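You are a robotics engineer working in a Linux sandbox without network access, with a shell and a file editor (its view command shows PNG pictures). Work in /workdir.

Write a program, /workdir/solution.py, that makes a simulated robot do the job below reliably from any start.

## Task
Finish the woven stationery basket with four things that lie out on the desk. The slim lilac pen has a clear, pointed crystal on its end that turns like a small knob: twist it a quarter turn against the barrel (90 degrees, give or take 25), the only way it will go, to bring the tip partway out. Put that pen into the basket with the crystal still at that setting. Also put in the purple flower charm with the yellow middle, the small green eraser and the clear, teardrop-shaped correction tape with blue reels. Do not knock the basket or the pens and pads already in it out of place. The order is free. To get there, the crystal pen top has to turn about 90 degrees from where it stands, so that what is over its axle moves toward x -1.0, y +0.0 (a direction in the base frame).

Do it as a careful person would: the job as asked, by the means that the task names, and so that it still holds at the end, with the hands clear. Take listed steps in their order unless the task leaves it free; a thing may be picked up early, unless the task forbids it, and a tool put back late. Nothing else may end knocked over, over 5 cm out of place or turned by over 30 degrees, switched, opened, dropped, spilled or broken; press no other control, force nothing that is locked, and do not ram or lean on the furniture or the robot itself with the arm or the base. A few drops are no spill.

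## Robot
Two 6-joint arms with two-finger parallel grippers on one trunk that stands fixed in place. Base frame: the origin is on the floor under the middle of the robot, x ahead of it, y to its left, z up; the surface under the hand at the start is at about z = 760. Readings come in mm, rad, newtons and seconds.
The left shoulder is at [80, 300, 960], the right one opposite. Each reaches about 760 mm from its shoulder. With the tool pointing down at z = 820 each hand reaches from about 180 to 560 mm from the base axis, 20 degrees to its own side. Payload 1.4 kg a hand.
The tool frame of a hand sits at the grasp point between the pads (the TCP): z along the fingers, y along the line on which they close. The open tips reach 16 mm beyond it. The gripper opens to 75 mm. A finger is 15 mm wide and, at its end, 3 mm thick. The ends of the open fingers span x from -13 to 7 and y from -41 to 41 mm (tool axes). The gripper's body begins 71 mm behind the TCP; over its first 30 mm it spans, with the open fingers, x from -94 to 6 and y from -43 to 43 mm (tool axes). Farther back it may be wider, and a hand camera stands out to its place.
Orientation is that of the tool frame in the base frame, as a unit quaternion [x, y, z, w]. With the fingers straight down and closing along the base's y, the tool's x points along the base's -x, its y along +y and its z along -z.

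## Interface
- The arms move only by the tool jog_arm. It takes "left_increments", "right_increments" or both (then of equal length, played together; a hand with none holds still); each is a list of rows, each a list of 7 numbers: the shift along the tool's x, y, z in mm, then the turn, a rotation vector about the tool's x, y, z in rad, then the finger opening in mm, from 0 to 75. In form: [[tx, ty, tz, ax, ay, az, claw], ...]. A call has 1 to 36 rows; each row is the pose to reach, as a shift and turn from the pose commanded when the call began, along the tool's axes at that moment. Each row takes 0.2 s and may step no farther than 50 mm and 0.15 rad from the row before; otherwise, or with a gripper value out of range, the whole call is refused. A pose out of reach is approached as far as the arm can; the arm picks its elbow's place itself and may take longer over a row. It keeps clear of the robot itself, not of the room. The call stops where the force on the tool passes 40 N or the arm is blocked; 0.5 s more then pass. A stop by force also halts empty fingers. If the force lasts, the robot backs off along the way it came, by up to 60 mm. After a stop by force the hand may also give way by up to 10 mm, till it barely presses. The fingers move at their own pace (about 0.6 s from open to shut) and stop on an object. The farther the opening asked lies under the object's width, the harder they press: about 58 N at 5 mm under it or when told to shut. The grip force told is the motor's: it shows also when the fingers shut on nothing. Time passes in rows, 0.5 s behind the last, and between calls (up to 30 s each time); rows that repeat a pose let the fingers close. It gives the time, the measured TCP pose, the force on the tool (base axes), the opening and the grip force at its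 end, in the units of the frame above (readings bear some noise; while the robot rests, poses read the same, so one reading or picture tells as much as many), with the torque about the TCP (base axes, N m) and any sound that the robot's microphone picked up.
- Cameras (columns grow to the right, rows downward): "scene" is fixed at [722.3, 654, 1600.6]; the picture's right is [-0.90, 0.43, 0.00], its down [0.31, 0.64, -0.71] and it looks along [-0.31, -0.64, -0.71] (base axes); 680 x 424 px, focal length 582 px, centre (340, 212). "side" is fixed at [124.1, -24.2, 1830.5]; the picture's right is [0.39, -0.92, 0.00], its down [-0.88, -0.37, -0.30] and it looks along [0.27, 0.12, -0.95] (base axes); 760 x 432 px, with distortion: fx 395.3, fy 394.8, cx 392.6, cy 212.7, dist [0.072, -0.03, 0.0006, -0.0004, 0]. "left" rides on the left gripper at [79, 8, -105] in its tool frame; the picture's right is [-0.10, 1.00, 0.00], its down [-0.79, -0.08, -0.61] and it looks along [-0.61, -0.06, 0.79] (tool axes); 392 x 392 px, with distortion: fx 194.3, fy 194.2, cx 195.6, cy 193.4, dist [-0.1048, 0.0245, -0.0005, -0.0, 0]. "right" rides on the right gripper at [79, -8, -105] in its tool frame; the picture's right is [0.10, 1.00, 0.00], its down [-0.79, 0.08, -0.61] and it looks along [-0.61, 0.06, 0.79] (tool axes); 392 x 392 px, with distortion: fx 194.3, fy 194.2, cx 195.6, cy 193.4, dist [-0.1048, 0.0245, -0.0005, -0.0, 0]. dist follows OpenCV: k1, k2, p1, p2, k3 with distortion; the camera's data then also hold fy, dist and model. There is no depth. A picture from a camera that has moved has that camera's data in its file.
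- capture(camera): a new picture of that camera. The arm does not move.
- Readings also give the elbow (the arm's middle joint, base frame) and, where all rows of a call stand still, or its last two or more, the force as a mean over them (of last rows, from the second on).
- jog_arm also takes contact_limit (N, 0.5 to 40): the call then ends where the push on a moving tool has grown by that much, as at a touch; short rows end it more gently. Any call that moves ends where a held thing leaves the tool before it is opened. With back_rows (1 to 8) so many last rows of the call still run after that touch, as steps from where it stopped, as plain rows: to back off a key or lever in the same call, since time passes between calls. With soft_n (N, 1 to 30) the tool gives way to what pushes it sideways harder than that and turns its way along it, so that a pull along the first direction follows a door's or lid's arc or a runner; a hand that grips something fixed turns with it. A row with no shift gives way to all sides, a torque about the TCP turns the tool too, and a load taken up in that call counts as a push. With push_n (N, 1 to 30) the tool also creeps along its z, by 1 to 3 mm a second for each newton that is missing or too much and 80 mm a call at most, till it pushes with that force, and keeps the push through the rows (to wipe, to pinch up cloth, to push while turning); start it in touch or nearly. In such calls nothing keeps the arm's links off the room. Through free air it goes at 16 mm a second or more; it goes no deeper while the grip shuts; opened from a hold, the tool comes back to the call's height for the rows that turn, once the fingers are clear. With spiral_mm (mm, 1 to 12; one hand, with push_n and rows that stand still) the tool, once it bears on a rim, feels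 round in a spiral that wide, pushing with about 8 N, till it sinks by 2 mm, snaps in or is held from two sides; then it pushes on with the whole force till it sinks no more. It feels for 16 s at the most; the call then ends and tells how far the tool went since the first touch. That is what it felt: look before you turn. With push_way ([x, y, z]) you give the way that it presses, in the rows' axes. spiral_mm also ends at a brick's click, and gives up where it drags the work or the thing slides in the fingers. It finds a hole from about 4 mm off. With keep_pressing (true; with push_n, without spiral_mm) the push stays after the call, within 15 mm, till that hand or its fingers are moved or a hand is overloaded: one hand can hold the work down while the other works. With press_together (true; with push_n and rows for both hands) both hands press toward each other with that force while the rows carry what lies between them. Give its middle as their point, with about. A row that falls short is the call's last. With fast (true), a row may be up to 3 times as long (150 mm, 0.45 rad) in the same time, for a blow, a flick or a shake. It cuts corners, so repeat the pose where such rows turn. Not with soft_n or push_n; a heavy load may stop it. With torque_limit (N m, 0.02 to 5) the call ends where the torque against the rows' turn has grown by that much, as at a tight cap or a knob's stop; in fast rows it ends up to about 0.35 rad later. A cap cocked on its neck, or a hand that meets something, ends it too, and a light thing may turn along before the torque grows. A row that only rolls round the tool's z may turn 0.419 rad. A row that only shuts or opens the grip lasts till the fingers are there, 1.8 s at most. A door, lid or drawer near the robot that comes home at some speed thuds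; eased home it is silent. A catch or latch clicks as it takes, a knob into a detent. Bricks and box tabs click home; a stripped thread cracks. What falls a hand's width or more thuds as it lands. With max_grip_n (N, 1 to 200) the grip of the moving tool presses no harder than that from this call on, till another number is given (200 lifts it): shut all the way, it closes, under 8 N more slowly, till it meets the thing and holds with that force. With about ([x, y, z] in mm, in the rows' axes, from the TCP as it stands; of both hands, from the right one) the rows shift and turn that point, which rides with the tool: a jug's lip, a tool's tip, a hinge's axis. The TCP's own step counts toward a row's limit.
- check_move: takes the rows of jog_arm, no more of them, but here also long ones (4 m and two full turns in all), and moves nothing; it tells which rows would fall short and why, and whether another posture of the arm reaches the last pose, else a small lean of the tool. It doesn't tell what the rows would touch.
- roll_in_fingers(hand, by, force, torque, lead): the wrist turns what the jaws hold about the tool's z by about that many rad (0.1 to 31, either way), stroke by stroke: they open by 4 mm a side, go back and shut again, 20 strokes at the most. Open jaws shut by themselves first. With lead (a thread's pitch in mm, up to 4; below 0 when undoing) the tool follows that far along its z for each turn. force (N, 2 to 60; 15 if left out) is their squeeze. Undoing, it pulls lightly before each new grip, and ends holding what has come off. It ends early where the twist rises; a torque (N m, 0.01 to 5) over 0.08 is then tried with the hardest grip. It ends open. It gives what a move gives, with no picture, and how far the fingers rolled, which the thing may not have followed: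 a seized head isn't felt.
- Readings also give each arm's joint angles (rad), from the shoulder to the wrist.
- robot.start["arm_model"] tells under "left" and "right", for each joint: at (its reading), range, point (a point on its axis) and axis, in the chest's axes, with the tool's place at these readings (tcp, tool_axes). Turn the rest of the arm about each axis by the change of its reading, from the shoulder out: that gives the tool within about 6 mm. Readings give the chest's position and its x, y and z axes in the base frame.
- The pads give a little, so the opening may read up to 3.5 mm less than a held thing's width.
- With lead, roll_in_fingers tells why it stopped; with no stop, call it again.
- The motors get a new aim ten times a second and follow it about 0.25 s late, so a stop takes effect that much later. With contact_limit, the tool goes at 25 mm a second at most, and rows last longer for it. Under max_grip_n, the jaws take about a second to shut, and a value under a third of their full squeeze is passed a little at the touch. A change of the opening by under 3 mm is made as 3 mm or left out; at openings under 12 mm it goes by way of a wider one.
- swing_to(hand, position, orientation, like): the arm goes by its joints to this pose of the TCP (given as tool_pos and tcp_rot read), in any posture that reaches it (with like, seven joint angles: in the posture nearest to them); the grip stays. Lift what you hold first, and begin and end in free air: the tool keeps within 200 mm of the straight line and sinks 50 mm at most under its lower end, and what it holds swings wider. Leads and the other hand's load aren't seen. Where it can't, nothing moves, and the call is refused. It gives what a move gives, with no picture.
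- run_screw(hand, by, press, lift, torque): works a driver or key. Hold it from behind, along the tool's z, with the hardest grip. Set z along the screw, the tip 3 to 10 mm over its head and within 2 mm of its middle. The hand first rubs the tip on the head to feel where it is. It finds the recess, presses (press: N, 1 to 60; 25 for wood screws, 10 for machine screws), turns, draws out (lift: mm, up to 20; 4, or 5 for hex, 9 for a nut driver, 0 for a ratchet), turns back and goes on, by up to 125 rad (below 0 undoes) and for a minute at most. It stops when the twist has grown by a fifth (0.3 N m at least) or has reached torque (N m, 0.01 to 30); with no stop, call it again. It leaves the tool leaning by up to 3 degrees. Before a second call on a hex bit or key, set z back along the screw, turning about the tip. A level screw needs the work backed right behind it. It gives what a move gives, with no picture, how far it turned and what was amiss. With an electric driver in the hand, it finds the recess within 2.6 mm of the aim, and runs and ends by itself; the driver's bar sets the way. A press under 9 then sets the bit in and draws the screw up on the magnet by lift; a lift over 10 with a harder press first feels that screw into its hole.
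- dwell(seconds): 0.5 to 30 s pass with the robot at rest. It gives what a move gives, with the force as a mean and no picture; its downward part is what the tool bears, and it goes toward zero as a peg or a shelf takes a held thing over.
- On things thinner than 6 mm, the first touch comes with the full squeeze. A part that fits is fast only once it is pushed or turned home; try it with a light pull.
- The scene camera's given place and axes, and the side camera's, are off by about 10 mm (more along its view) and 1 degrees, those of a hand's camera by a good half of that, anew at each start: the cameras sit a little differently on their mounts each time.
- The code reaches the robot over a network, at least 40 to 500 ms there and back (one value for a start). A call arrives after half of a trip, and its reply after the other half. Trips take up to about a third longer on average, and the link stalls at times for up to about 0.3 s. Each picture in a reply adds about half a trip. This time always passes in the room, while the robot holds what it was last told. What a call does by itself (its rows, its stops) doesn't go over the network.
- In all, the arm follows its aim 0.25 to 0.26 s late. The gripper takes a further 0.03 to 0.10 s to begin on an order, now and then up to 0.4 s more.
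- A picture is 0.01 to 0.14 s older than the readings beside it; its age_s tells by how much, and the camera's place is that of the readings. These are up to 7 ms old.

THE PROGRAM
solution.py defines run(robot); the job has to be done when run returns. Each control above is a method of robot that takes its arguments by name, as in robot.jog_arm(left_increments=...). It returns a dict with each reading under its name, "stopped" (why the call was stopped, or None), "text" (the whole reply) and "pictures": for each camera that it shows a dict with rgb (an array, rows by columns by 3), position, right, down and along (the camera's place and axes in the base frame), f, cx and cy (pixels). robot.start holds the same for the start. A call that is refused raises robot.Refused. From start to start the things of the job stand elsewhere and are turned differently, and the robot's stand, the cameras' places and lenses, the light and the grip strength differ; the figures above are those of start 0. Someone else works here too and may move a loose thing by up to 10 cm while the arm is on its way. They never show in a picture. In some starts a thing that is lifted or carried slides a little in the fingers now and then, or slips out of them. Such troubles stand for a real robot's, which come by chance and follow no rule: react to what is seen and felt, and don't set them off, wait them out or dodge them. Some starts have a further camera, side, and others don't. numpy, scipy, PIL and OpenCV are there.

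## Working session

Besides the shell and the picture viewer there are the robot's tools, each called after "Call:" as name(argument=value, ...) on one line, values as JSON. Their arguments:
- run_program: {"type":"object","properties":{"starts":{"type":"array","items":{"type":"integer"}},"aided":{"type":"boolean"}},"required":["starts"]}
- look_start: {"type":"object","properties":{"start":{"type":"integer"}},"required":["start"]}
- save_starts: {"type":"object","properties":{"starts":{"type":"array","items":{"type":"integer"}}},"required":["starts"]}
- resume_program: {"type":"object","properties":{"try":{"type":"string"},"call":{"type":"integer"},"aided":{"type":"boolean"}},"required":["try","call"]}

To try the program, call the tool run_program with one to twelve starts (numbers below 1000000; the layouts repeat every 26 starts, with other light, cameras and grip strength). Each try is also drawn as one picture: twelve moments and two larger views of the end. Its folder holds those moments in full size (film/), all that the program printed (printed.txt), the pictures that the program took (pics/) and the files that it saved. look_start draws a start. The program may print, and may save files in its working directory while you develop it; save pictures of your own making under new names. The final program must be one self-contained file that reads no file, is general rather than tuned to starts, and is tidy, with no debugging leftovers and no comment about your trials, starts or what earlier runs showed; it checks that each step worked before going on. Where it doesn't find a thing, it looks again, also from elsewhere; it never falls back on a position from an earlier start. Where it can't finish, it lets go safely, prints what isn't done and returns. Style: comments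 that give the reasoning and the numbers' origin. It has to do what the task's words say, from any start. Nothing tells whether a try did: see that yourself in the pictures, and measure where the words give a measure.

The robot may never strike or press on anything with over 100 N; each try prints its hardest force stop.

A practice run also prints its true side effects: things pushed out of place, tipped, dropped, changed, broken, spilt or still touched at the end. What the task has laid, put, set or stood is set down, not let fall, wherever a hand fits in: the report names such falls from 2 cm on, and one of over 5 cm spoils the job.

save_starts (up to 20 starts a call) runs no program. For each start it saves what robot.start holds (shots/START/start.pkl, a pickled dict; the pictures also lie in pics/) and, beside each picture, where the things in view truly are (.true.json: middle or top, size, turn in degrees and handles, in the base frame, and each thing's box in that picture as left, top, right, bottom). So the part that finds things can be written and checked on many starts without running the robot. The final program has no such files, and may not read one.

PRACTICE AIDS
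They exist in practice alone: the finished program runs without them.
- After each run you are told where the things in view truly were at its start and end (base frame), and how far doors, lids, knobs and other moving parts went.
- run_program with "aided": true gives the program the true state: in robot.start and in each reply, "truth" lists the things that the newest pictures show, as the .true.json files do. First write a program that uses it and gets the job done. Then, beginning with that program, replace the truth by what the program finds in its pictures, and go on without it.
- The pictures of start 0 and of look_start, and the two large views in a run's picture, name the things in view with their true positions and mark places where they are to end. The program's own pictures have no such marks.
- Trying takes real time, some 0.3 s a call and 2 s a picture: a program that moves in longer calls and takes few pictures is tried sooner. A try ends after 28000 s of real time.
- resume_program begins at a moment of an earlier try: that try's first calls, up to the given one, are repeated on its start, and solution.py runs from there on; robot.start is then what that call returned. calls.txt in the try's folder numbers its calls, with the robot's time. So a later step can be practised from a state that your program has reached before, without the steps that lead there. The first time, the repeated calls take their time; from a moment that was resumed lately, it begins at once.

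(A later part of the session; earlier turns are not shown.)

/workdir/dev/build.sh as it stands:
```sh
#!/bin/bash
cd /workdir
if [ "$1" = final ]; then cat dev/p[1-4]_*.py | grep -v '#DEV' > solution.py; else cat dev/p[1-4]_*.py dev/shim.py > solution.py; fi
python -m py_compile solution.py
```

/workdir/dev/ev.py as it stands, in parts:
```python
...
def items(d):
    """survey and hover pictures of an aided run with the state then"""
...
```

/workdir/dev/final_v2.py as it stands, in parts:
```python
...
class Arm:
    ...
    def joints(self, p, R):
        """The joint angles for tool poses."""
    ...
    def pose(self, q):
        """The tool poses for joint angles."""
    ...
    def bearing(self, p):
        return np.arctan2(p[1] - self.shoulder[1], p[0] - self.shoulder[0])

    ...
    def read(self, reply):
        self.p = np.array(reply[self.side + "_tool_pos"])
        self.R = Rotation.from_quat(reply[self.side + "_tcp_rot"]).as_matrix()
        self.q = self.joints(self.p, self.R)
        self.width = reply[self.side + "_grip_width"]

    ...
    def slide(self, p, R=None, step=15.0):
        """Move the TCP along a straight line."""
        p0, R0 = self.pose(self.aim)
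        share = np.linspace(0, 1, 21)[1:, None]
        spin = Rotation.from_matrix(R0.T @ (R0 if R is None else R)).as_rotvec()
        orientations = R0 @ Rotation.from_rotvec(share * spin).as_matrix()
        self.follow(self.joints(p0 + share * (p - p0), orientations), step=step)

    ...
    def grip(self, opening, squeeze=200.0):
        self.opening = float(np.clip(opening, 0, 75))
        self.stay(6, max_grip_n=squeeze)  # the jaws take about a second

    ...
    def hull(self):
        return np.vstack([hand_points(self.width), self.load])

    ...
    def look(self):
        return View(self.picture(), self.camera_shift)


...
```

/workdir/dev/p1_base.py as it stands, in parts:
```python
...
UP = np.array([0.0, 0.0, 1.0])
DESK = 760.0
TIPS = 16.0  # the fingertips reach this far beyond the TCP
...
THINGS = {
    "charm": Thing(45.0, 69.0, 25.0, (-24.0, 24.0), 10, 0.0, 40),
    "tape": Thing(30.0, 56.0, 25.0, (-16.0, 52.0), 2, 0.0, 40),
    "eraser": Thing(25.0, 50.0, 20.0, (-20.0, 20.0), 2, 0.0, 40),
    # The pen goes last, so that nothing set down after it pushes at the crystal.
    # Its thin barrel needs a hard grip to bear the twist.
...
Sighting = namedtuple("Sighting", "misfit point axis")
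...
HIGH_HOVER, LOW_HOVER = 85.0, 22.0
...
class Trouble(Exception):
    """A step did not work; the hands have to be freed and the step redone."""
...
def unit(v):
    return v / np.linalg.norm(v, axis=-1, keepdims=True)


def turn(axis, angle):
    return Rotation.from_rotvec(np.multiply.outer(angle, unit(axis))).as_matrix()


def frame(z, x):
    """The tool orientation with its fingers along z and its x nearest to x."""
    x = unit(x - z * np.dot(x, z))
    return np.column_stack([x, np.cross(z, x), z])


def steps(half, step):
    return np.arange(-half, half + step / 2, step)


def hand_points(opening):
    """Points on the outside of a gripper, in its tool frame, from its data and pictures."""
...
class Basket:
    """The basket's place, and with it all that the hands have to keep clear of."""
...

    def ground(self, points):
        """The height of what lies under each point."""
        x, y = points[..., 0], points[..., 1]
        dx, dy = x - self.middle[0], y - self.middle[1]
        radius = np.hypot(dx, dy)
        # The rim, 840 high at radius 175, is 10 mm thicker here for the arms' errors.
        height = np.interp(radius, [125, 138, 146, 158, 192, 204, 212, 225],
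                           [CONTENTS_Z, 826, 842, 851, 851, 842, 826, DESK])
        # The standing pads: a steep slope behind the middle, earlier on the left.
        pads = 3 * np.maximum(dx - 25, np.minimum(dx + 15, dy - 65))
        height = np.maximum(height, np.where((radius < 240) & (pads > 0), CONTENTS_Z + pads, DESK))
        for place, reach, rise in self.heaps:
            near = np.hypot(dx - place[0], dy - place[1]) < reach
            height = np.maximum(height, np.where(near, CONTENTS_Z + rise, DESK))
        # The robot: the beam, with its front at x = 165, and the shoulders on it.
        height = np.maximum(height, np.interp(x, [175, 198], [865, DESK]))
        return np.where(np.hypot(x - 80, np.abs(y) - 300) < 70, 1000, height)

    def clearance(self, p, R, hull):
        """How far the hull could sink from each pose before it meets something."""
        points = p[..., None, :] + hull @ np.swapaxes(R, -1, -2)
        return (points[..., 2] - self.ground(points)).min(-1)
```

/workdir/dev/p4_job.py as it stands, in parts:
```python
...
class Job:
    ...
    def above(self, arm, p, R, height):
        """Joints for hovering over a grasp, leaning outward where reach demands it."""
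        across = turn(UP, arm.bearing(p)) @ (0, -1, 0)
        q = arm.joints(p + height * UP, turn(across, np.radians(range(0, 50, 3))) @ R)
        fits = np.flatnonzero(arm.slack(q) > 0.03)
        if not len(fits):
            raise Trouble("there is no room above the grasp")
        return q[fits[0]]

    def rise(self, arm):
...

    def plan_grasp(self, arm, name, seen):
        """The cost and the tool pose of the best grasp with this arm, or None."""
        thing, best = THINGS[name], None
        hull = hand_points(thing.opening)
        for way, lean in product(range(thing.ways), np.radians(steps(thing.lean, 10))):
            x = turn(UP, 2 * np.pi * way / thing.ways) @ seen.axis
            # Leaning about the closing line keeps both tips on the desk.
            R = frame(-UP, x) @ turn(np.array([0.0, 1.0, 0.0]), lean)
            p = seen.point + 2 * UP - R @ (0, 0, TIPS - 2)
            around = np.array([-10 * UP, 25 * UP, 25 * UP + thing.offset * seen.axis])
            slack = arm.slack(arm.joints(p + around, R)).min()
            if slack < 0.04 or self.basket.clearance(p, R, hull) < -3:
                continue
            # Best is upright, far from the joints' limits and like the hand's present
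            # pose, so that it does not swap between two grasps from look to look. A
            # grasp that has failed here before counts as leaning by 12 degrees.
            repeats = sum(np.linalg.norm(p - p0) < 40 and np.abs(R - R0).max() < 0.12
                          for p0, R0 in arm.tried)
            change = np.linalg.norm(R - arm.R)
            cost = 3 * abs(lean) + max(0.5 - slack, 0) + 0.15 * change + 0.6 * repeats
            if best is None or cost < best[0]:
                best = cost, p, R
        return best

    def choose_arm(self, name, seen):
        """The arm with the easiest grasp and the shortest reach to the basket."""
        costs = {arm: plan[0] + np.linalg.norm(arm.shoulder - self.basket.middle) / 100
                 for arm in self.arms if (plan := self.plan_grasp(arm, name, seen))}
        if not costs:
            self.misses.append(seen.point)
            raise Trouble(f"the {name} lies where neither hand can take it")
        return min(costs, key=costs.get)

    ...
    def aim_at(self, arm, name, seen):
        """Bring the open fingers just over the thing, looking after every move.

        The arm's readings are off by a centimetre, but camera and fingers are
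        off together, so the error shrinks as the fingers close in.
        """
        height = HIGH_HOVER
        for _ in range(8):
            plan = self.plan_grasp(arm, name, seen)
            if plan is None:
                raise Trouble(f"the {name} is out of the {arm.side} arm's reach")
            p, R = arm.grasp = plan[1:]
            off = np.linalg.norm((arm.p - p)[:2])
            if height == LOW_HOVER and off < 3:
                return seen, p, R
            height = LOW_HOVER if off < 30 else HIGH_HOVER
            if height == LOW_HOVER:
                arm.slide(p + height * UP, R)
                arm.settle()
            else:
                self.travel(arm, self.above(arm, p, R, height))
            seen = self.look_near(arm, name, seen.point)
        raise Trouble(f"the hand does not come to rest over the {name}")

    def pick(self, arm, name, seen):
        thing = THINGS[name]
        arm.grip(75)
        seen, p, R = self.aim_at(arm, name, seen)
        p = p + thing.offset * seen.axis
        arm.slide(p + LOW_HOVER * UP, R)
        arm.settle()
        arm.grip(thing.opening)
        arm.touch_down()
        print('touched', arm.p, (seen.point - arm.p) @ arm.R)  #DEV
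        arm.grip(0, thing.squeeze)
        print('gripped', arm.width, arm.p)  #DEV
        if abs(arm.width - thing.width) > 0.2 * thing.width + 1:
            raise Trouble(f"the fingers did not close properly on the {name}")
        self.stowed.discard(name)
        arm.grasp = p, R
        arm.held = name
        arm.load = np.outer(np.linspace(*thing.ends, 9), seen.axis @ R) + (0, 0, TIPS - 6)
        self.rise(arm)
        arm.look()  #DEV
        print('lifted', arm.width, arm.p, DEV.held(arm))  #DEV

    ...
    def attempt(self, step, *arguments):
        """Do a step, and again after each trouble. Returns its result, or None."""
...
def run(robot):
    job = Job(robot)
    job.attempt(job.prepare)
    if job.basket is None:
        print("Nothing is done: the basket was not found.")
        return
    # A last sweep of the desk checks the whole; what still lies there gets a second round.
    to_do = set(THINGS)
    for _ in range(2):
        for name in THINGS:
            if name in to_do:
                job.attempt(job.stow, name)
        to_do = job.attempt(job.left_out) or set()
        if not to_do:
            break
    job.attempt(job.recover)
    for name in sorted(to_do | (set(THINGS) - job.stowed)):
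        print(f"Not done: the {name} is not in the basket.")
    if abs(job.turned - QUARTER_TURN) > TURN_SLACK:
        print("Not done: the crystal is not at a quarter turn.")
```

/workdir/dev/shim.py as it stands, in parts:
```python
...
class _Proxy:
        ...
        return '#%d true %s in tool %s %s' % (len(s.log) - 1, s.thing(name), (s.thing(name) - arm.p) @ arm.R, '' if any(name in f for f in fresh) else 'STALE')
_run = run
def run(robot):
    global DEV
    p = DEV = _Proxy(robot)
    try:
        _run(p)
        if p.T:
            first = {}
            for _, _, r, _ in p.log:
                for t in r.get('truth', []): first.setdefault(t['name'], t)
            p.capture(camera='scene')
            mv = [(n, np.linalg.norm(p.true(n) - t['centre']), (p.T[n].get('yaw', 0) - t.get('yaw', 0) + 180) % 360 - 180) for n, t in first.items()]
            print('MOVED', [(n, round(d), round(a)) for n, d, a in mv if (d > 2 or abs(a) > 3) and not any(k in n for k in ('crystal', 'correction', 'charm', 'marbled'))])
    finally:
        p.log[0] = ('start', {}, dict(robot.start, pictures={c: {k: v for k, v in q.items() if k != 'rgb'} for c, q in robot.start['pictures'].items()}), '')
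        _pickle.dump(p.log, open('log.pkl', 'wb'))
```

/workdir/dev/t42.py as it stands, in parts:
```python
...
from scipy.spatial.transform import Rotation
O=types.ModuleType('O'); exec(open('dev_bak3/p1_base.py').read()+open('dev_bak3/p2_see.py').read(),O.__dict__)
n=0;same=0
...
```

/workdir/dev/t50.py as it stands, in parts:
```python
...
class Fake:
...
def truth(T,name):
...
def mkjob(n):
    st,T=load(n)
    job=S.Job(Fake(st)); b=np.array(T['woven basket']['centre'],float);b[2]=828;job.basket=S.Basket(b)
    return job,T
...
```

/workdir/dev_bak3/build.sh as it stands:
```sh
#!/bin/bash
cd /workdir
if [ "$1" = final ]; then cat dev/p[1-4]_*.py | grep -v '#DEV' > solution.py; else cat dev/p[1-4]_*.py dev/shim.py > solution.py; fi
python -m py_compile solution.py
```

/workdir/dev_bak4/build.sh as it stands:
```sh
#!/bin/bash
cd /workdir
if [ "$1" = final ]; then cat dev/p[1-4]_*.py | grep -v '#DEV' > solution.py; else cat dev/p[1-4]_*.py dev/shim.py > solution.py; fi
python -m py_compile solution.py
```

```bash
cd /workdir && cp -r dev dev_bak5 && python - <<'E'
import sys; sys.path.insert(0,'dev'); from sub import sub
sub('p1_base.py','''    def ground(self, points):
        """The height of what lies under each point."""
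        x, y = points[..., 0], points[..., 1]
        dx, dy = x - self.middle[0], y - self.middle[1]
        radius = np.hypot(dx, dy)
        # The rim, 840 high at radius 175, is 10 mm thicker here for the arms' errors.
        height = np.interp(radius, [125, 138, 146, 158, 192, 204, 212, 225],
''','''    def ground(self, points, give):
        """The height of what lies under each point, with rim and beam set back by `give`."""
        x, y = points[..., 0], points[..., 1]
        dx, dy = x - self.middle[0], y - self.middle[1]
        radius = np.hypot(dx, dy) + give
        # The rim, 840 high at radius 175, is 15 mm thicker here for the arms' errors.
        height = np.interp(radius, [125, 138, 146, 158, 192, 204, 212, 216],
''')
sub('p1_base.py','''        height = np.maximum(height, np.interp(x, [175, 198], [865, DESK]))
''','''        height = np.maximum(height, np.interp(x + give, [180, 186], [865, DESK]))
''')
sub('p1_base.py','''    def clearance(self, p, R, hull):
        """How far the hull could sink from each pose before it meets something."""
        points = p[..., None, :] + hull @ np.swapaxes(R, -1, -2)
        return (points[..., 2] - self.ground(points)).min(-1)
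''','''    def clearance(self, p, R, hull, give=0.0):
        """How far the hull could sink from each pose before it meets something."""
        points = p[..., None, :] + hull @ np.swapaxes(R, -1, -2)
        return (points[..., 2] - self.ground(points, give)).min(-1)

    def crowding(self, p, R, hull):
        """How much of the margin round rim and beam the hull takes up in poses on the desk.

        A misread arm can make a free thing seem 15 mm nearer to them than it
        is, so it takes twice the margin to rule a pose out.
        """
        crowding = np.inf
        for give in range(30, -1, -3):
            crowding = np.where(self.clearance(p, R, hull, give) > -3, give, crowding)
        return crowding
''')
sub('p4_job.py','''        """Joints for hovering over a grasp, leaning outward where reach demands it."""
        across = turn(UP, arm.bearing(p)) @ (0, -1, 0)
        q = arm.joints(p + height * UP, turn(across, np.radians(range(0, 50, 3))) @ R)
        fits = np.flatnonzero(arm.slack(q) > 0.03)
        if not len(fits):
            raise Trouble("there is no room above the grasp")
        return q[fits[0]]
''','''        """Joints for hovering over a grasp; leaning out for reach, and higher by rim or beam."""
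        R = turn(turn(UP, arm.bearing(p)) @ (0, -1, 0), np.radians(range(0, 50, 3))) @ R
        for place in p + np.outer(height + np.arange(0, 70, 15), UP):
            q = arm.joints(place, R)
            fits = (arm.slack(q) > 0.03) & (self.basket.clearance(place, R, arm.hull()) > 15)
            if fits.any():
                return q[fits.argmax()]
        raise Trouble("there is no room above the grasp")
''')
s=open('dev/p4_job.py').read()
a=s.index('    def plan_grasp(');b=s.index('    def choose_arm(')
s=s[:a]+'''    def plan_grasp(self, arm, name, seen, kept=()):
        """The cost and the tool pose of the best grasp with this arm, or None."""
        thing = THINGS[name]
        # Leaning about the closing line keeps both tips on the desk. A thing that
        # is taken a little askew lines up with the pads as they shut.
        ways = range(0, 360, 360 // thing.ways)
        way, skew, lean = np.radians(list(product(ways, steps(20, 20), steps(thing.lean, 10)))).T
        R = frame(-UP, seen.axis) @ turn(UP, way + skew) @ turn(np.array([0.0, 1.0, 0.0]), lean)
        p = seen.point + 2 * UP - R @ (0, 0, TIPS - 2)
        places = np.array([p, p + thing.offset * seen.axis])
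        slack = np.min([arm.slack(arm.joints(places + z * UP, R)) for z in (-10, 25)], (0, 1))
        crowding = self.basket.crowding(places, R, hand_points(thing.opening)).max(0)

        def among(poses):
            return sum((np.linalg.norm(p - p0, axis=1) < 40) & (np.abs(R - R0).max((1, 2)) < 0.12)
                       for p0, R0 in poses)

        # Best is upright, square, free, far from the joints' limits and like the hand's
        # present pose. A grasp that has failed here before counts as leaning by 12
        # degrees. A kept one is favoured, so that the hand does not swap from look to look.
        cost = 3 * np.abs(lean) + 4.5 * np.abs(skew) + crowding / 7 + np.maximum(0.5 - slack, 0)
        cost += 0.15 * np.linalg.norm(R - arm.R, axis=(1, 2))
        cost += 0.6 * among(arm.tried) - 1.5 * among(kept)
        cost[slack < 0.04] = np.inf
        best = cost.argmin()
        DEV.plan = np.degrees([way[best], skew[best], lean[best]]), crowding[best], round(slack[best], 2)  #DEV
        return (cost[best], p[best], R[best]) if np.isfinite(cost[best]) else None

'''+s[b:]
open('dev/p4_job.py','w').write(s)
sub('p4_job.py','''            plan = self.plan_grasp(arm, name, seen)
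            if plan is None:
''','''            plan = self.plan_grasp(arm, name, seen, [arm.grasp] if height == LOW_HOVER else [])
            print('   plan', arm.side, seen.point, DEV.plan)  #DEV
            if plan is None:
''')
sub('p4_job.py','''            if height == LOW_HOVER:
                arm.slide(p + height * UP, R)
''','''            if height == LOW_HOVER:
                # Wide open, the fingers hide the least, but there is not always room for that.
                if self.basket.crowding(p, R, hand_points(75)):
                    arm.grip(THINGS[name].opening)
                arm.slide(p + height * UP, R)
''')
sub('p4_job.py','''        arm.load = np.outer(np.linspace(*thing.ends, 9), seen.axis @ R) + (0, 0, TIPS - 6)
''','''        axis = unit(seen.axis @ R * (1, 0, 1))  # as it lies between the pads
        arm.load = np.outer(np.linspace(*thing.ends, 9), axis) + (0, 0, TIPS - 6)
''')
sub('p4_job.py','''        to_do = job.attempt(job.left_out) or set()
''','''        to_do = (job.attempt(job.left_out) or set()) | (set(THINGS) - job.stowed)
''')
sub('p4_job.py','''    for name in sorted(to_do | (set(THINGS) - job.stowed)):
''','''    for name in sorted(to_do):
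''')
E
dev/build.sh && cd dev && cat > t56.py <<'E'
from t50 import *
import types, collections, time
S.DEV=Fake(None)
O=types.ModuleType('O'); exec(open('/workdir/dev/final_v2.py').read(),O.__dict__)
# 1. the unmoved layouts: same grasps as before?
for n in range(26):
    job,T=mkjob(n);old=O.Job(job.robot);old.basket=O.Basket(job.basket.middle);out=[]
    for name in THINGS:
        try: seen=Sighting(0,*truth(T,name))
        except KeyError: continue
        arm=job.choose_arm(name,seen);c,p,R=job.plan_grasp(arm,name,seen);pl=S.DEV.plan
        oa=old.choose_arm(name,seen);oc,op,oR=old.plan_grasp(oa,name,seen)
        dq=np.abs(job.above(arm,p,R,85)-old.above(oa,op,oR,85)).max()
        if oa.side!=arm.side or np.abs(R-oR).max()>1e-6 or dq>1e-6: out.append((name,oa.side,arm.side,round(oc,2),round(c,2),pl,round(dq,2)))
    if out: print(n,out)
# 2. moved, with reading errors
rng=np.random.default_rng(1);cnt={k:collections.Counter() for k in THINGS};t0=time.time();N=0
for n in range(26):
    job,T=mkjob(n)
    for name in THINGS:
        try: pt,ax=truth(T,name)
        except KeyError: continue
        for k in range(40):
            a=rng.uniform(0,2*np.pi);d=rng.uniform(50,100)
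            p=pt+d*np.array([np.cos(a),np.sin(a),0]);x=turn(UP,np.radians(rng.uniform(-35,35)))@ax
            b=job.basket.middle;ends=p+np.outer(np.array(THINGS[name].ends)+THINGS[name].offset,x);w=THINGS[name].width/2
            if min(ends[:,0].min(),p[0]-w)<b[0]-480+15 or np.linalg.norm((ends-b)[:,:2],axis=1).min()<205 or np.linalg.norm((p-b)[:2])<205+w: continue
            seen=Sighting(0,p+np.r_[rng.normal(0,10,2),0],x);N+=1
            try:
                arm=job.choose_arm(name,seen);c,pp,R=job.plan_grasp(arm,name,seen);pl=S.DEV.plan
                job.above(arm,pp,R,85);job.above(arm,pp,R,70)
                cnt[name]['skew' if pl[0][1] else 'square', int(pl[1])]+=1
            except Trouble as t: cnt[name][str(t)[-20:],0]+=1;print(n,name,p.round(),x.round(2),t)
print((time.time()-t0)/N)
for k in cnt: print(k,sorted(cnt[k].items()))
E
python t56.py
```

```text
4 pen [478. -72. 760.] [-0.4 -0.9  0. ] the pen lies where neither hand can take it
7 eraser [496. 114. 760.] [0.5 0.9 0. ] the eraser lies where neither hand can take it
13 pen [ 208. -182.  760.] [-0.1 -1.   0. ] the pen lies where neither hand can take it
21 pen [ 190. -106.  760.] [ 0.3 -0.9  0. ] the pen lies where neither hand can take it
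25 eraser [554. 171. 760.] [-0.8 -0.6  0. ] the eraser lies where neither hand can take it
25 eraser [527. 153. 760.] [-0.7 -0.7  0. ] the eraser lies where neither hand can take it
0.07356542811779396
charm [(('square', 0), 874), (('square', 3), 14), (('square', 6), 1), (('square', 12), 1), (('square', 15), 1)]
tape [(('skew', 0), 2), (('skew', 15), 1), (('square', 0), 891), (('square', 3), 8), (('square', 6), 5), (('square', 9), 3), (('square', 12), 1), (('square', 21), 1), (('square', 30), 1)]
eraser [(('her hand can take it', 0), 3), (('skew', 0), 6), (('skew', 6), 1), (('skew', 12), 1), (('skew', 27), 1), (('skew', 30), 1), (('square', 0), 903), (('square', 3), 8), (('square', 6), 3), (('square', 9), 4), (('square', 12), 3), (('square', 18), 1), (('square', 21), 1), (('square', 24), 2), (('square', 27), 1), (('square', 30), 1)]
pen [(('her hand can take it', 0), 3), (('skew', 0), 16), (('skew', 3), 1), (('skew', 6), 1), (('skew', 9), 1), (('skew', 12), 1), (('skew', 24), 1), (('square', 0), 944), (('square', 3), 1), (('square', 6), 9), (('square', 9), 8), (('square', 12), 1), (('square', 18), 2), (('square', 24), 1)]
```

Call:
run_program(starts=[117,121], aided=true)

```text
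start 117: the program ran to its end; ended at 478 s after 287 calls; force stops 0; side effects: none; picture: runs/032_start117/film.png
truly, at the start (base frame, mm): lilac crystal pen middle [280.0, -123.0, 764.0], turned 0.0 degrees; crystal pen top middle [281.0, -211.0, 766.0], turned to 0.0 degrees (shut 0.0, open 180.0); woven basket middle [633.0, -55.0, 809.0], turned -90.0 degrees; flower charm middle [395.0, 95.0, 766.0], turned 104.0 degrees; marbled eraser middle [386.0, 221.0, 765.0], turned 83.0 degrees; correction tape middle [247.0, -274.0, 766.0], turned -96.0 degrees; order pad middle [535.0, 290.0, 764.0], turned -86.0 degrees; correction tape takeup reel middle [249.0, -274.0, 765.0], turned to -0.0 degrees (shut 0.0, open 360.0); cream note card middle [490.0, 440.0, 761.0], turned -90.0 degrees; correction tape supply reel middle [230.0, -272.0, 765.0], turned to -0.0 degrees (shut 0.0, open 360.0); long marker cap middle [521.0, -118.0, 775.0], turned 83.0 degrees; floral pocket mirror middle [491.0, 105.0, 765.0], turned -130.0 degrees; green note card middle [590.0, 440.0, 761.0], turned -90.0 degrees; white pencil middle [575.0, -113.0, 774.0], turned 83.0 degrees; empty tape core middle [650.0, -350.0, 767.0], turned -90.0 degrees; black twin marker middle [586.0, -126.0, 775.0], turned 83.0 degrees
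truly, at the end (base frame, mm): lilac crystal pen middle [633.0, -123.0, 785.0], turned 175.0 degrees; crystal pen top middle [639.0, -36.0, 789.0], turned to 91.3 degrees (shut 0.0, open 180.0); woven basket middle [633.0, -55.0, 809.0], turned -90.0 degrees; flower charm middle [605.0, -39.0, 781.0], turned -107.0 degrees; marbled eraser middle [572.0, -86.0, 782.0], turned 170.0 degrees; correction tape middle [599.0, -84.0, 786.0], turned 29.0 degrees; cream note card middle [490.0, 440.0, 761.0], turned -90.0 degrees; order pad middle [535.0, 290.0, 764.0], turned -86.0 degrees; paper flower middle [540.0, 535.0, 760.0], turned -80.0 degrees; green note card middle [590.0, 440.0, 761.0], turned -90.0 degrees; ink pad lid middle [484.0, 630.0, 775.0], turned to -0.0 degrees (shut 0.0, open 178.0); ink pad middle [484.0, 630.0, 767.0], turned -90.0 degrees; empty tape core middle [650.0, -350.0, 767.0], turned -90.0 degrees; long marker cap middle [521.0, -118.0, 775.0], turned 83.0 degrees; floral pocket mirror middle [491.0, 105.0, 765.0], turned -130.0 degrees; label maker power key middle [687.0, -492.0, 801.0], slid to -0.0 (shut 0.0, open 2.0)
truly, parts that move: crystal pen top turns from 0 (shut) to 180 (open) degrees: 0 at the start, 0 to 91.3 on the way, 91.3 at the end; correction tape takeup reel turns from 0 (shut) to 360 (open) degrees: -0 at the start, -0 to -0 on the way, 0 at the end; correction tape supply reel turns from 0 (shut) to 360 (open) degrees: -0 at the start, -0 to -0 on the way, 0 at the end; ink pad lid turns from 0 (shut) to 178 (open) degrees: -0 at the start, -0 to -0 on the way, -0 at the end; blue pocket notebook cover turns from 0 (shut) to 175 (open) degrees: -0 at the start, -0 to -0 on the way, -0 at the end; grey floral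 bag clip lever turns from 0 (shut) to 20 (open) degrees: -0 at the start, -0 to -0 on the way, -0 at the end; lemon print bag clip lever turns from 0 (shut) to 20 (open) degrees: -0 at the start, -0 to -0 on the way, -0 at the end; biscuit clip lever turns from 0 (shut) to 16 (open) degrees: -0 at the start, -0 to -0 on the way, -0 at the end
ray([0., 0., 0.]), 0.0, 0.8)
look eraser 0.0 0.04 off [-0.5  4.7 38.4]
   plan left [379.9 220.4 760. ] (array([0., 0., 0.]), 0.0, 0.8)
look eraser 0.0 0.04 off [ 0.4  0.2 38.2]
   plan left [380.4 220.4 760. ] (array([0., 0., 0.]), 0.0, 0.8)
touched [380.8 221.  776.2] [ 0.5 -0.6 16.2]
gripped 24.9 [381.4 216.9 775.5]
lifted 24.9 [377.2 218.6 830. ] #160 true [382. 219. 818.] in tool [-5.1  0.5 11.9] 
drop eraser left (-60, -15) 13 [ -33.4   72.2   22.8   64.     0.1 -110.4]
low [560.3 -80.1 815.3] [ 0.5 -0.9  3.3] #167 true [565. -77. 800.] in tool [-6.1  1.7 15. ] 
touched [566.3 -84.  805.9] [ 9.1 -6.5  6. ] #168 true [571. -82. 792.] in tool [-5.1  1.4 13.8] 
PLACED eraser left planned 13 moved [  2.  -4. -11.] rel [-60. -31. -26.]
search pen right 0.06 [ 275.7 -160.2  760. ]
   plan right [ 275.7 -160.2  760. ] (array([0., 0., 0.]), 0.0, 0.74)
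look pen 0.0 0.04 off [-18.8  -9.4  99. ]
   plan right [ 283.  -141.6  760. ] (array([0., 0., 0.]), 0.0, 0.82)
look pen 0.0 0.02 off [-0.5  0.9 37.6]
   plan right [ 281.8 -140.7  760. ] (array([0., 0., 0.]), 0.0, 0.82)
touched [ 282.4 -123.1  778.5] [17.5  1.4 18.5]
gripped 6.1 [ 286.7 -121.8  778.2]
lifted 6.1 [ 283.3 -127.3  835.4] #198 true [ 281. -128.  821.] in tool [ 0.4  2.4 14.4] 
   ends [array([89. ,  0.7, 12. ])]
presented right 1.0 grip 39.00825458104565 #202 true [280. -83. 844.] in tool [-4.   5.2  5.4] 
   strips [1, 1, 1, 1] best (4, -1.341739654809366)
pen at [ 11.4 -13.5  -1.3] [ 3.8 -0.4  0.6] vs true [-2.3 -1.9  1.1]
   strips [1, 1, 1] best (3, -3.0163815482582583)
pen at [-1.   1.7  1.8] [ 0.5 -0.1  0. ] vs true [-1.1 -2.3 -2.5]
before (array([272.5, -40.2, 940.3]), array([-0.1,  0.4,  0.9]), -0.0)
closed 10.7 (array([273.6, -40.2, 940.3]), array([-0.1,  0.4,  0.9]), -0.0)
twisted 23 10.4 (array([272.5, -40.4, 943.3]), array([-0.1,  0.4,  0.9]), 22.1)
twisted 46 10.4 (array([272.4, -40.4, 944.3]), array([-0.1,  0.4,  0.9]), 44.7)
twisted 69 10.4 (array([274.7, -40.4, 945.4]), array([-0.1,  0.4,  0.9]), 67.9)
twisted 93 10.4 (array([274.7, -40.3, 942.3]), array([-0.1,  0.4,  0.9]), 91.2)
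drop pen right (0, -15) 30 [ 14.3  54.3  55.7  45.1  -1.5 105.2]
low [ 620.  -118.3  829.7] [1.2 0.1 4.3] #244 true [ 626. -128.  818.] in tool [-10.7   0.7  12.3] 
touched [ 626.1 -113.9  795.8] [ 10.1   5.2 -18.3] #246 true [ 633. -123.  785.] in tool [-10.2   1.6  11.8] 
PLACED pen right planned 30 moved [0. 0. 0.] rel [  0. -68. -24.]
MOVED [('teal highlighter', 6, 0), ('teal highlighter cap', 6, 0)]

start 121: the program ran to its end; ended at 483 s after 277 calls; force stops 0; side effects: flower charm was let fall 2 cm into its place; picture: runs/032_start121/film.png
truly, at the start (base frame, mm): lilac crystal pen middle [380.0, -123.0, 764.0], turned 0.0 degrees; crystal pen top middle [381.0, -211.0, 766.0], turned to 0.0 degrees (shut 0.0, open 180.0); woven basket middle [733.0, -55.0, 809.0], turned -90.0 degrees; flower charm middle [355.0, 181.0, 766.0], turned -50.0 degrees; marbled eraser middle [502.0, 289.0, 765.0], turned -82.0 degrees; correction tape middle [531.0, -329.0, 766.0], turned 94.0 degrees; correction tape takeup reel middle [529.0, -329.0, 765.0], turned to -0.0 degrees (shut 0.0, open 360.0); correction tape supply reel middle [548.0, -328.0, 765.0], turned to -0.0 degrees (shut 0.0, open 360.0); order pad middle [635.0, 290.0, 764.0], turned -86.0 degrees; cream note card middle [590.0, 440.0, 761.0], turned -90.0 degrees; floral pocket mirror middle [591.0, 105.0, 765.0], turned -130.0 degrees; long marker cap middle [621.0, -118.0, 775.0], turned 83.0 degrees; green note card middle [690.0, 440.0, 761.0], turned -90.0 degrees; white pencil middle [675.0, -113.0, 774.0], turned 83.0 degrees; black twin marker middle [686.0, -126.0, 775.0], turned 83.0 degrees; paper flower middle [640.0, 535.0, 760.0], turned -80.0 degrees
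truly, at the end (base frame, mm): lilac crystal pen middle [666.0, -104.0, 785.0], turned 30.0 degrees; crystal pen top middle [710.0, -180.0, 783.0], turned to 95.5 degrees (shut 0.0, open 180.0); woven basket middle [733.0, -55.0, 809.0], turned -90.0 degrees; flower charm middle [706.0, -96.0, 783.0], turned -25.0 degrees; marbled eraser middle [715.0, -51.0, 782.0], turned -21.0 degrees; correction tape middle [759.0, -56.0, 786.0], turned -139.0 degrees; cream note card middle [590.0, 440.0, 761.0], turned -90.0 degrees; order pad middle [635.0, 290.0, 764.0], turned -86.0 degrees; paper flower middle [640.0, 535.0, 760.0], turned -80.0 degrees; ink pad lid middle [584.0, 630.0, 775.0], turned to -0.0 degrees (shut 0.0, open 178.0); ink pad middle [584.0, 630.0, 767.0], turned -90.0 degrees; green note card middle [690.0, 440.0, 761.0], turned -90.0 degrees; floral pocket mirror middle [591.0, 105.0, 765.0], turned -130.0 degrees; long marker cap middle [620.0, -125.0, 775.0], turned 85.0 degrees
truly, parts that move: crystal pen top turns from 0 (shut) to 180 (open) degrees: 0 at the start, 0 to 95.5 on the way, 95.5 at the end; correction tape takeup reel turns from 0 (shut) to 360 (open) degrees: -0 at the start, -0 to -0 on the way, -0 at the end; correction tape supply reel turns from 0 (shut) to 360 (open) degrees: -0 at the start, -0 to -0 on the way, -0 at the end; ink pad lid turns from 0 (shut) to 178 (open) degrees: -0 at the start, -0 to -0 on the way, -0 at the end; grey floral bag clip lever turns from 0 (shut) to 20 (open) degrees: -0 at the start, -0 to -0 on the way, -0 at the end; lemon print bag clip lever turns from 0 (shut) to 20 (open) degrees: -0 at the start, -0 to -0 on the way, -0 at the end; tie-dye memo pad cover turns from 0 (shut) to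 190 (open) degrees: -0 at the start, -0 to -0 on the way, -0 at the end; floral pen button slides from 0 (shut) to 5 (open) mm: -0 at the start, -0 to -0 on the way, -0 at the end
left (-50, 15) 48 [-28.6  75.4  24.2  27.9   9.3 -85.1]
low [683.3 -58.6 845.9] [ 0.3 -0.   0.4] #137 true [693. -53. 816.] in tool [-4.  21.1 23.6] 
touched [692.3 -65.4 820.7] [ 11.4  -8.  -10.9] #139 true [704. -60. 793.] in tool [-5.3 19.9 22.6] 
PLACED eraser left planned 48 moved [ 11.   9. -12.] rel [-18.   4. -27.]
search pen right 1.61 [ 366.2 -208.2  760. ]
search pen right 0.04 [ 374.8 -152.7  760. ]
   plan right [ 374.8 -152.7  760. ] (array([0., 0., 0.]), 0.0, 0.79)
look pen 0.0 0.01 off [-11.2  -6.1 105. ]
   plan right [ 383.6 -140.3  760. ] (array([0., 0., 0.]), 0.0, 0.76)
look pen 0.0 0.34 off [24.4 35.5 37.7]
look pen 0.5 0.02 off [21.3 13.5 37.2]
   plan right [ 340.2 -148.4  760. ] (array([0., 0., 0.]), 0.0, 0.59)
look pen 0.0 0.02 off [-3.  -1.3 37.1]
   plan right [ 339.3 -145.2  760. ] (array([0., 0., 0.]), 0.0, 0.6)
look pen 0.0 0.02 off [-0.6  0.3 38.2]
   plan right [ 338.9 -144.8  760. ] (array([0., 0., 0.]), 0.0, 0.6)
touched [ 333.4 -127.6  778.1] [17.7  4.  18.1]
gripped 6.2 [ 336.2 -126.   778. ]
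lifted 6.2 [ 333.  -129.7  834.3] #178 true [ 328. -133.  820.] in tool [ 0.2  5.9 14.3] 
   ends [array([86. ,  2.4, 12. ])]
presented right 1.0 grip 41.99378184505609 #182 true [396. -83. 842.] in tool [-4.5  4.1  6. ] 
   strips [1, 1, 1, 1] best (4, -1.031401382323018)
pen at [ 12.1 -25.4   8.9] [-2.1  0.1 -0.3] vs true [-18.3  -3.   -2.7]
   strips [1, 1, 1] best (3, -4.934332821383301)
pen at [-4.4 -0.8 -0.6] [-0.1 -0.1  0. ] vs true [-17.8  -7.3  -2.4]
before (array([390.7, -40.1, 938.2]), array([-0.1,  0.4,  0.9]), -0.0)
closed 11.2 (array([390.8, -40. , 938.2]), array([-0.1,  0.4,  0.9]), 0.1)
twisted 23 10.8 (array([389.6, -41.3, 939.3]), array([-0.1,  0.4,  0.9]), 24.9)
twisted 46 10.8 (array([390.7, -41.3, 940.3]), array([-0.1,  0.4,  0.9]), 48.3)
twisted 69 10.8 (array([390.7, -41.4, 942.4]), array([-0.1,  0.4,  0.9]), 71.8)
twisted 93 10.8 (array([390.8, -42.3, 939.3]), array([-0.1,  0.4,  0.9]), 95.5)
drop pen right (-60, -60) 38 [  20.8   62.9   37.2   55.2    4.  -110.7]
low [ 651.7 -106.8  832.9] [-0.  -0.1 -1. ] #234 true [ 651. -109.  815.] in tool [-0.7  9.6 15.3] 
touched [ 660.3 -103.3  805. ] [ 11.1   4.4 -16.9] #236 true [ 660. -106.  788.] in tool [-0.2  9.8 14.1] 
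PLACED pen right planned 38 moved [ 6.  2. -3.] rel [-67. -49. -24.]
MOVED [('long marker cap', 7, 2), ('white pencil', 6, 2), ('black twin marker', 4, 2), ('teal highlighter', 17, 5), ('giant paper clip', 3, 5), ('teal highlighter cap', 15, 5)]
```

```bash
cd /workdir && for n in 117 121; do echo == $n; grep -n -i -E "tape|Trouble|plan|touched|gripped|PLACED|drop|low" runs/032_start$n/printed.txt | head -48 | cut -c1-170; done
```

```text
== 117
5:   plan right [403.5  86.2 760. ] (array([36.,  0.,  0.]), 0.0, 0.24)
7:   plan right [395.8 105.5 760. ] (array([36.,  0., 10.]), 0.0, 0.05)
9:   plan right [391.7 106.7 760. ] (array([36.,  0., 10.]), 0.0, 0.07)
11:   plan right [392.6 107.3 760. ] (array([36.,  0., 10.]), 0.0, 0.09)
12:touched [392.6 112.3 783.9] [-1.6  4.7 23.9]
13:gripped 44.9 [392.3 111.2 783.9]
15:drop charm right (-30, 15) 16 [23.8 63.8 35.5 61.6 -9.  86.4]
16:low [590.  -47.5 814.6] [0.6 0.6 0.1] #68 true [595. -48. 803.] in tool [-0.6  0.  12.6] 
17:touched [596.1 -43.8 804.8] [9.4 5.6 1.6] #69 true [602. -44. 794.] in tool [-0.8  0.8 12.3] 
18:PLACED charm right planned 16 moved [  4.   5. -13.] rel [-28.  16. -28.]
19:search tape right 0.1 [ 214.7 -284.2  760. ]
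20:   plan right [ 214.7 -284.2  760. ] (array([180.,   0.,  20.]), 0.0, 0.71)
21:look tape 0.0 0.09 off [-35.5  15.3  94.2]
22:   plan right [ 223.7 -274.2  760. ] (array([180.,   0.,  20.]), 0.0, 0.73)
23:look tape 0.0 0.04 off [-6.7  1.5 37.1]
24:   plan right [ 223.7 -273.2  760. ] (array([180.,   0.,  20.]), 0.0, 0.72)
25:touched [ 230.1 -274.6  777.5] [ 0.1  0.1 18.7]
26:gripped 30.4 [ 228.6 -277.6  777.2]
28:drop tape right (-30, 0) 17 [ 29.7  65.9  34.8  61.2 -10.9 -79.8]
29:low [597.9 -77.2 813.7] [1.6 1.8 1.8] #131 true [602. -85. 796.] in tool [ 6.5  5.3 17.9] 
30:touched [600.8 -76.7 806.1] [7.1 3.8 5.3] #132 true [605. -84. 789.] in tool [ 6.   5.  17.4] 
31:PLACED tape right planned 17 moved [ -1. -12.  -9.] rel [-29. -41. -29.]
33:   plan left [398.2 216.5 760. ] (array([0., 0., 0.]), 0.0, 0.75)
35:   plan left [379.7 216.7 760. ] (array([0., 0., 0.]), 0.0, 0.8)
37:   plan left [379.9 220.4 760. ] (array([0., 0., 0.]), 0.0, 0.8)
39:   plan left [380.4 220.4 760. ] (array([0., 0., 0.]), 0.0, 0.8)
40:touched [380.8 221.  776.2] [ 0.5 -0.6 16.2]
41:gripped 24.9 [381.4 216.9 775.5]
43:drop eraser left (-60, -15) 13 [ -33.4   72.2   22.8   64.     0.1 -110.4]
44:low [560.3 -80.1 815.3] [ 0.5 -0.9  3.3] #167 true [565. -77. 800.] in tool [-6.1  1.7 15. ] 
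45:touched [566.3 -84.  805.9] [ 9.1 -6.5  6. ] #168 true [571. -82. 792.] in tool [-5.1  1.4 13.8] 
46:PLACED eraser left planned 13 moved [  2.  -4. -11.] rel [-60. -31. -26.]
48:   plan right [ 275.7 -160.2  760. ] (array([0., 0., 0.]), 0.0, 0.74)
50:   plan right [ 283.  -141.6  760. ] (array([0., 0., 0.]), 0.0, 0.82)
52:   plan right [ 281.8 -140.7  760. ] (array([0., 0., 0.]), 0.0, 0.82)
53:touched [ 282.4 -123.1  778.5] [17.5  1.4 18.5]
54:gripped 6.1 [ 286.7 -121.8  778.2]
68:drop pen right (0, -15) 30 [ 14.3  54.3  55.7  45.1  -1.5 105.2]
69:low [ 620.  -118.3  829.7] [1.2 0.1 4.3] #244 true [ 626. -128.  818.] in tool [-10.7   0.7  12.3] 
70:touched [ 626.1 -113.9  795.8] [ 10.1   5.2 -18.3] #246 true [ 633. -123.  785.] in tool [-10.2   1.6  11.8] 
71:PLACED pen right planned 30 moved [0. 0. 0.] rel [  0. -68. -24.]
== 121
5:   plan left [350.7 220.1 760. ] (array([144.,   0.,   0.]), 0.0, 0.87)
7:   plan left [358.  179.4 760. ] (array([144.,   0.,   0.]), 0.0, 0.84)
9:   plan left [358.1 175.2 760. ] (array([144.,   0.,   0.]), 0.0, 0.83)
11:   plan left [351.7 172.4 760. ] (array([144.,   0.,   0.]), 0.0, 0.84)
13:   plan left [353.5 172.8 760. ] (array([144.,   0.,   0.]), 0.0, 0.84)
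14:touched [361.2 169.9 774.7] [ 6.3  6.2 14.4]
15:gripped 45.9 [361.4 171.  774.6]
17:drop charm left (-60, -15) 53 [-28.9  77.3  21.9  23.8  -0.  -74. ]
18:low [672.2 -88.7 849.2] [-1.  -1.9 -1.7] #64 true [679. -78. 822.] in tool [-6.1 25.3 15. ] 
19:touched [676.5 -91.8 831.5] [ 5.3 -6.1 -5.3] #65 true [684. -81. 805.] in tool [-6.7 25.  14.4] 
20:PLACED charm left planned 53 moved [ 13. -10. -23.] rel [-35. -37. -27.]
21:search tape right 0.05 [ 537.6 -329.9  760. ]
22:   plan right [ 537.6 -329.9  760. ] (array([  0.,   0., -10.]), 0.0, 0.59)
23:look tape 0.0 0.12 off [  4.2   0.4 106.7]
24:   plan right [ 550.6 -328.9  760. ] (array([  0.,   0., -10.]), 0.0, 0.47)
25:look tape 0.0 0.11 off [ 5.   4.  38.1]
26:   plan right [ 549.6 -325.9  760. ] (array([  0.,   0., -10.]), 0.0, 0.48)
27:look tape 0.0 0.11 off [ 1.1 -0.7 34.3]
28:   plan right [ 550.6 -325.9  760. ] (array([  0.,   0., -10.]), 0.0, 0.47)
29:touched [ 552.3 -325.6  778. ] [ 5.1 -0.2 17.4]
30:gripped 29.4 [ 553.1 -332.3  777.3]
32:drop tape right (0, 15) 18 [ 19.7  78.5  21.8  29.1  18.7 -80.8]
33:low [730.9 -45.3 826.4] [1.6 2.5 6.7] #103 true [738. -53. 809.] in tool [15.2  9.2  9.9] 
34:touched [736.9 -43.3 819.9] [10.4  5.5 14.1] #104 true [744. -51. 804.] in tool [14.7  8.5  8.7] 
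35:PLACED tape right planned 18 moved [  5.   7. -20.] rel [ 17.  11. -25.]
37:   plan left [502.9 313.5 760. ] (array([0., 0., 0.]), 0.0, 0.45)
39:   plan left [507.8 293.  760. ] (array([0., 0., 0.]), 0.0, 0.43)
41:   plan left [502.  287.9 760. ] (array([0., 0., 0.]), 0.0, 0.46)
43:   plan left [502.6 287.6 760. ] (array([0., 0., 0.]), 0.0, 0.46)
44:touched [510.2 285.8 774.4] [ 7.3  4.1 14.1]
45:gripped 24.8 [508.8 291.5 773.9]
47:drop eraser left (-50, 15) 48 [-28.6  75.4  24.2  27.9   9.3 -85.1]
48:low [683.3 -58.6 845.9] [ 0.3 -0.   0.4] #137 true [693. -53. 816.] in tool [-4.  21.1 23.6] 
49:touched [692.3 -65.4 820.7] [ 11.4  -8.  -10.9] #139 true [704. -60. 793.] in tool [-5.3 19.9 22.6] 
50:PLACED eraser left planned 48 moved [ 11.   9. -12.] rel [-18.   4. -27.]
53:   plan right [ 374.8 -152.7  760. ] (array([0., 0., 0.]), 0.0, 0.79)
55:   plan right [ 383.6 -140.3  760. ] (array([0., 0., 0.]), 0.0, 0.76)
58:   plan right [ 340.2 -148.4  760. ] (array([0., 0., 0.]), 0.0, 0.59)
60:   plan right [ 339.3 -145.2  760. ] (array([0., 0., 0.]), 0.0, 0.6)
62:   plan right [ 338.9 -144.8  760. ] (array([0., 0., 0.]), 0.0, 0.6)
63:touched [ 333.4 -127.6  778.1] [17.7  4.  18.1]
64:gripped 6.2 [ 336.2 -126.   778. ]
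78:drop pen right (-60, -60) 38 [  20.8   62.9   37.2   55.2    4.  -110.7]
79:low [ 651.7 -106.8  832.9] [-0.  -0.1 -1. ] #234 true [ 651. -109.  815.] in tool [-0.7  9.6 15.3] 
80:touched [ 660.3 -103.3  805. ] [ 11.1   4.4 -16.9] #236 true [ 660. -106.  788.] in tool [-0.2  9.8 14.1] 
81:PLACED pen right planned 38 moved [ 6.  2. -3.] rel [-67. -49. -24.]
```

```bash
cd /workdir && sed -n 108,124p runs/031_start117/calls.txt; echo; sed -n 72,104p runs/031_start121/calls.txt; ls runs/031_start121/pics | grep png | sed -n 1,60p | sort -n | tr '\n' ' '
```

```text
108 168.5 s jog_arm
109 168.7 s capture
110 169.8 s swing_to
111 172.8 s jog_arm
112 172.9 s capture
113 174.0 s swing_to
114 174.8 s swing_to
115 175.9 s jog_arm
116 176.8 s swing_to
117 178.6 s jog_arm
118 180.5 s jog_arm
119 181.3 s swing_to
120 183.2 s jog_arm
121 184.0 s swing_to
122 185.5 s jog_arm
123 185.6 s capture
124 186.8 s swing_to

72 115.3 s capture
73 116.6 s swing_to
74 118.1 s jog_arm
75 120.0 s jog_arm
76 120.9 s swing_to
77 123.8 s jog_arm
78 124.0 s capture
79 126.1 s jog_arm
80 127.2 s jog_arm
81 128.3 s jog_arm
82 129.4 s jog_arm
83 129.5 s capture
84 130.6 s swing_to
85 131.5 s swing_to
86 132.6 s jog_arm
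87 133.5 s swing_to
88 135.4 s jog_arm
89 137.3 s jog_arm
90 138.2 s swing_to
91 141.1 s jog_arm
92 142.0 s swing_to
93 143.5 s jog_arm
94 143.7 s capture
95 144.9 s swing_to
96 146.5 s jog_arm
97 147.4 s swing_to
98 148.3 s swing_to
99 149.4 s jog_arm
100 150.3 s swing_to
101 151.2 s swing_to
102 152.2 s jog_arm
103 153.2 s swing_to
104 154.5 s jog_arm
000_left.png 000_right.png 000_scene.png 000_side.png 008_scene.png 011_left.png 015_left.png 019_left.png 025_right.png 029_right.png 032_right.png 039_left.png 046_left.png 050_left.png 053_left.png 059_left.png 090_right.png 097_right.png 103_right.png 1002_left.png 1005_left.png 1010_right.png 1013_right.png 1016_right.png 1019_right.png 1024_left.png 1027_left.png 1030_left.png 1033_left.png 1039_right.png 1042_right.png 1045_right.png 1048_right.png 1053_left.png 1056_left.png 1059_left.png 1062_left.png 1073_right.png 1076_right.png 1079_right.png 1082_right.png 1087_left.png 1091_left.png 1094_left.png 1097_left.png 1102_right.png 1105_right.png 1108_right.png 1111_right.png 1116_left.png 1119_left.png 1122_left.png 1125_left.png 1130_right.png 1133_right.png 1136_right.png 1139_right.png 1144_left.png 1148_left.png 1151_left.png 
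```

Call:
resume_program(try="031_start117", call=123, aided=true)

```text
start 117: the program crashed; ended at 192 s after 7 calls; force stops 0; side effects: none; picture: runs/033_start117/film.png
truly, at the start (base frame, mm): lilac crystal pen middle [280.0, -123.0, 764.0], turned 0.0 degrees; crystal pen top middle [281.0, -211.0, 766.0], turned to 0.0 degrees (shut 0.0, open 180.0); woven basket middle [633.0, -55.0, 809.0], turned -90.0 degrees; flower charm middle [395.0, 95.0, 766.0], turned 104.0 degrees; marbled eraser middle [386.0, 221.0, 765.0], turned 83.0 degrees; correction tape middle [247.0, -274.0, 766.0], turned -96.0 degrees; order pad middle [535.0, 290.0, 764.0], turned -86.0 degrees; correction tape takeup reel middle [249.0, -274.0, 765.0], turned to -0.0 degrees (shut 0.0, open 360.0); cream note card middle [490.0, 440.0, 761.0], turned -90.0 degrees; correction tape supply reel middle [230.0, -272.0, 765.0], turned to -0.0 degrees (shut 0.0, open 360.0); long marker cap middle [521.0, -118.0, 775.0], turned 83.0 degrees; floral pocket mirror middle [491.0, 105.0, 765.0], turned -130.0 degrees; green note card middle [590.0, 440.0, 761.0], turned -90.0 degrees; white pencil middle [575.0, -113.0, 774.0], turned 83.0 degrees; empty tape core middle [650.0, -350.0, 767.0], turned -90.0 degrees; black twin marker middle [586.0, -126.0, 775.0], turned 83.0 degrees
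truly, at the end (base frame, mm): lilac crystal pen middle [280.0, -123.0, 764.0], turned 0.0 degrees; crystal pen top middle [281.0, -211.0, 766.0], turned to 0.0 degrees (shut 0.0, open 180.0); woven basket middle [633.0, -55.0, 809.0], turned -90.0 degrees; flower charm middle [603.0, -38.0, 781.0], turned -104.0 degrees; marbled eraser middle [386.0, 221.0, 765.0], turned 83.0 degrees; correction tape middle [240.0, -373.0, 766.0], turned -127.0 degrees; correction tape takeup reel middle [241.0, -374.0, 765.0], turned to 0.0 degrees (shut 0.0, open 360.0); correction tape supply reel middle [226.0, -363.0, 765.0], turned to 0.0 degrees (shut 0.0, open 360.0); cream note card middle [490.0, 440.0, 761.0], turned -90.0 degrees; order pad middle [535.0, 290.0, 764.0], turned -86.0 degrees; paper flower middle [540.0, 535.0, 760.0], turned -80.0 degrees; green note card middle [590.0, 440.0, 761.0], turned -90.0 degrees; ink pad lid middle [484.0, 630.0, 775.0], turned to -0.0 degrees (shut 0.0, open 178.0); ink pad middle [484.0, 630.0, 767.0], turned -90.0 degrees; empty tape core middle [650.0, -350.0, 767.0], turned -90.0 degrees; long marker cap middle [521.0, -118.0, 775.0], turned 83.0 degrees
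truly, parts that move: crystal pen top turns from 0 (shut) to 180 (open) degrees: 0 at the start, 0 to 0 on the way, 0 at the end; correction tape takeup reel turns from 0 (shut) to 360 (open) degrees: -0 at the start, -0 to -0 on the way, 0 at the end; correction tape supply reel turns from 0 (shut) to 360 (open) degrees: -0 at the start, -0 to -0 on the way, 0 at the end; ink pad lid turns from 0 (shut) to 178 (open) degrees: -0 at the start, -0 to -0 on the way, -0 at the end; blue pocket notebook cover turns from 0 (shut) to 175 (open) degrees: -0 at the start, -0 to -0 on the way, -0 at the end; grey floral bag clip lever turns from 0 (shut) to 20 (open) degrees: -0 at the start, -0 to -0 on the way, -0 at the end; lemon print bag clip lever turns from 0 (shut) to 20 (open) degrees: -0 at the start, -0 to -0 on the way, -0 at the end; biscuit clip lever turns from 0 (shut) to 16 (open) degrees: -0 at the start, -0 to -0 on the way, -0 at the end
Traceback (most recent call last):
  File "solution.py", line 1037, in run
    _run(p)
    ~~~~^^^
  File "solution.py", line 980, in run
    job.attempt(job.prepare)
    ~~~~~~~~~~~^^^^^^^^^^^^^
  File "solution.py", line 955, in attempt
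    return step(*arguments)
  File "solution.py", line 609, in prepare
    pictures = [self.robot.start["pictures"][arm.side]]
                ~~~~~~~~~~~~~~~~~~~~~~~~~~~~^^^^^^^^^^
KeyError: 'left'
```

```bash
cd /workdir && python - <<'E'
s=open('dev/shim.py').read()
s=s.replace('''    p = DEV = _Proxy(robot)
''','''    p = DEV = _Proxy(robot)
    if robot.start['time_s'] > 1:
        p.start = dict(robot.start, pictures={c: robot.capture(camera=c)['pictures'][c] for c in ('left', 'right')})
        _stow = Job.stow
        def stow(job, name):
            if name in ONLY: return _stow(job, name)
            job.stowed.add(name)
        Job.stow = stow
        Job.left_out = lambda job: set()
''').replace('_run = run\n','_run = run\nONLY = ("tape",)\n')
open('dev/shim.py','w').write(s)
E
dev/build.sh
```

```text
(no output)
```

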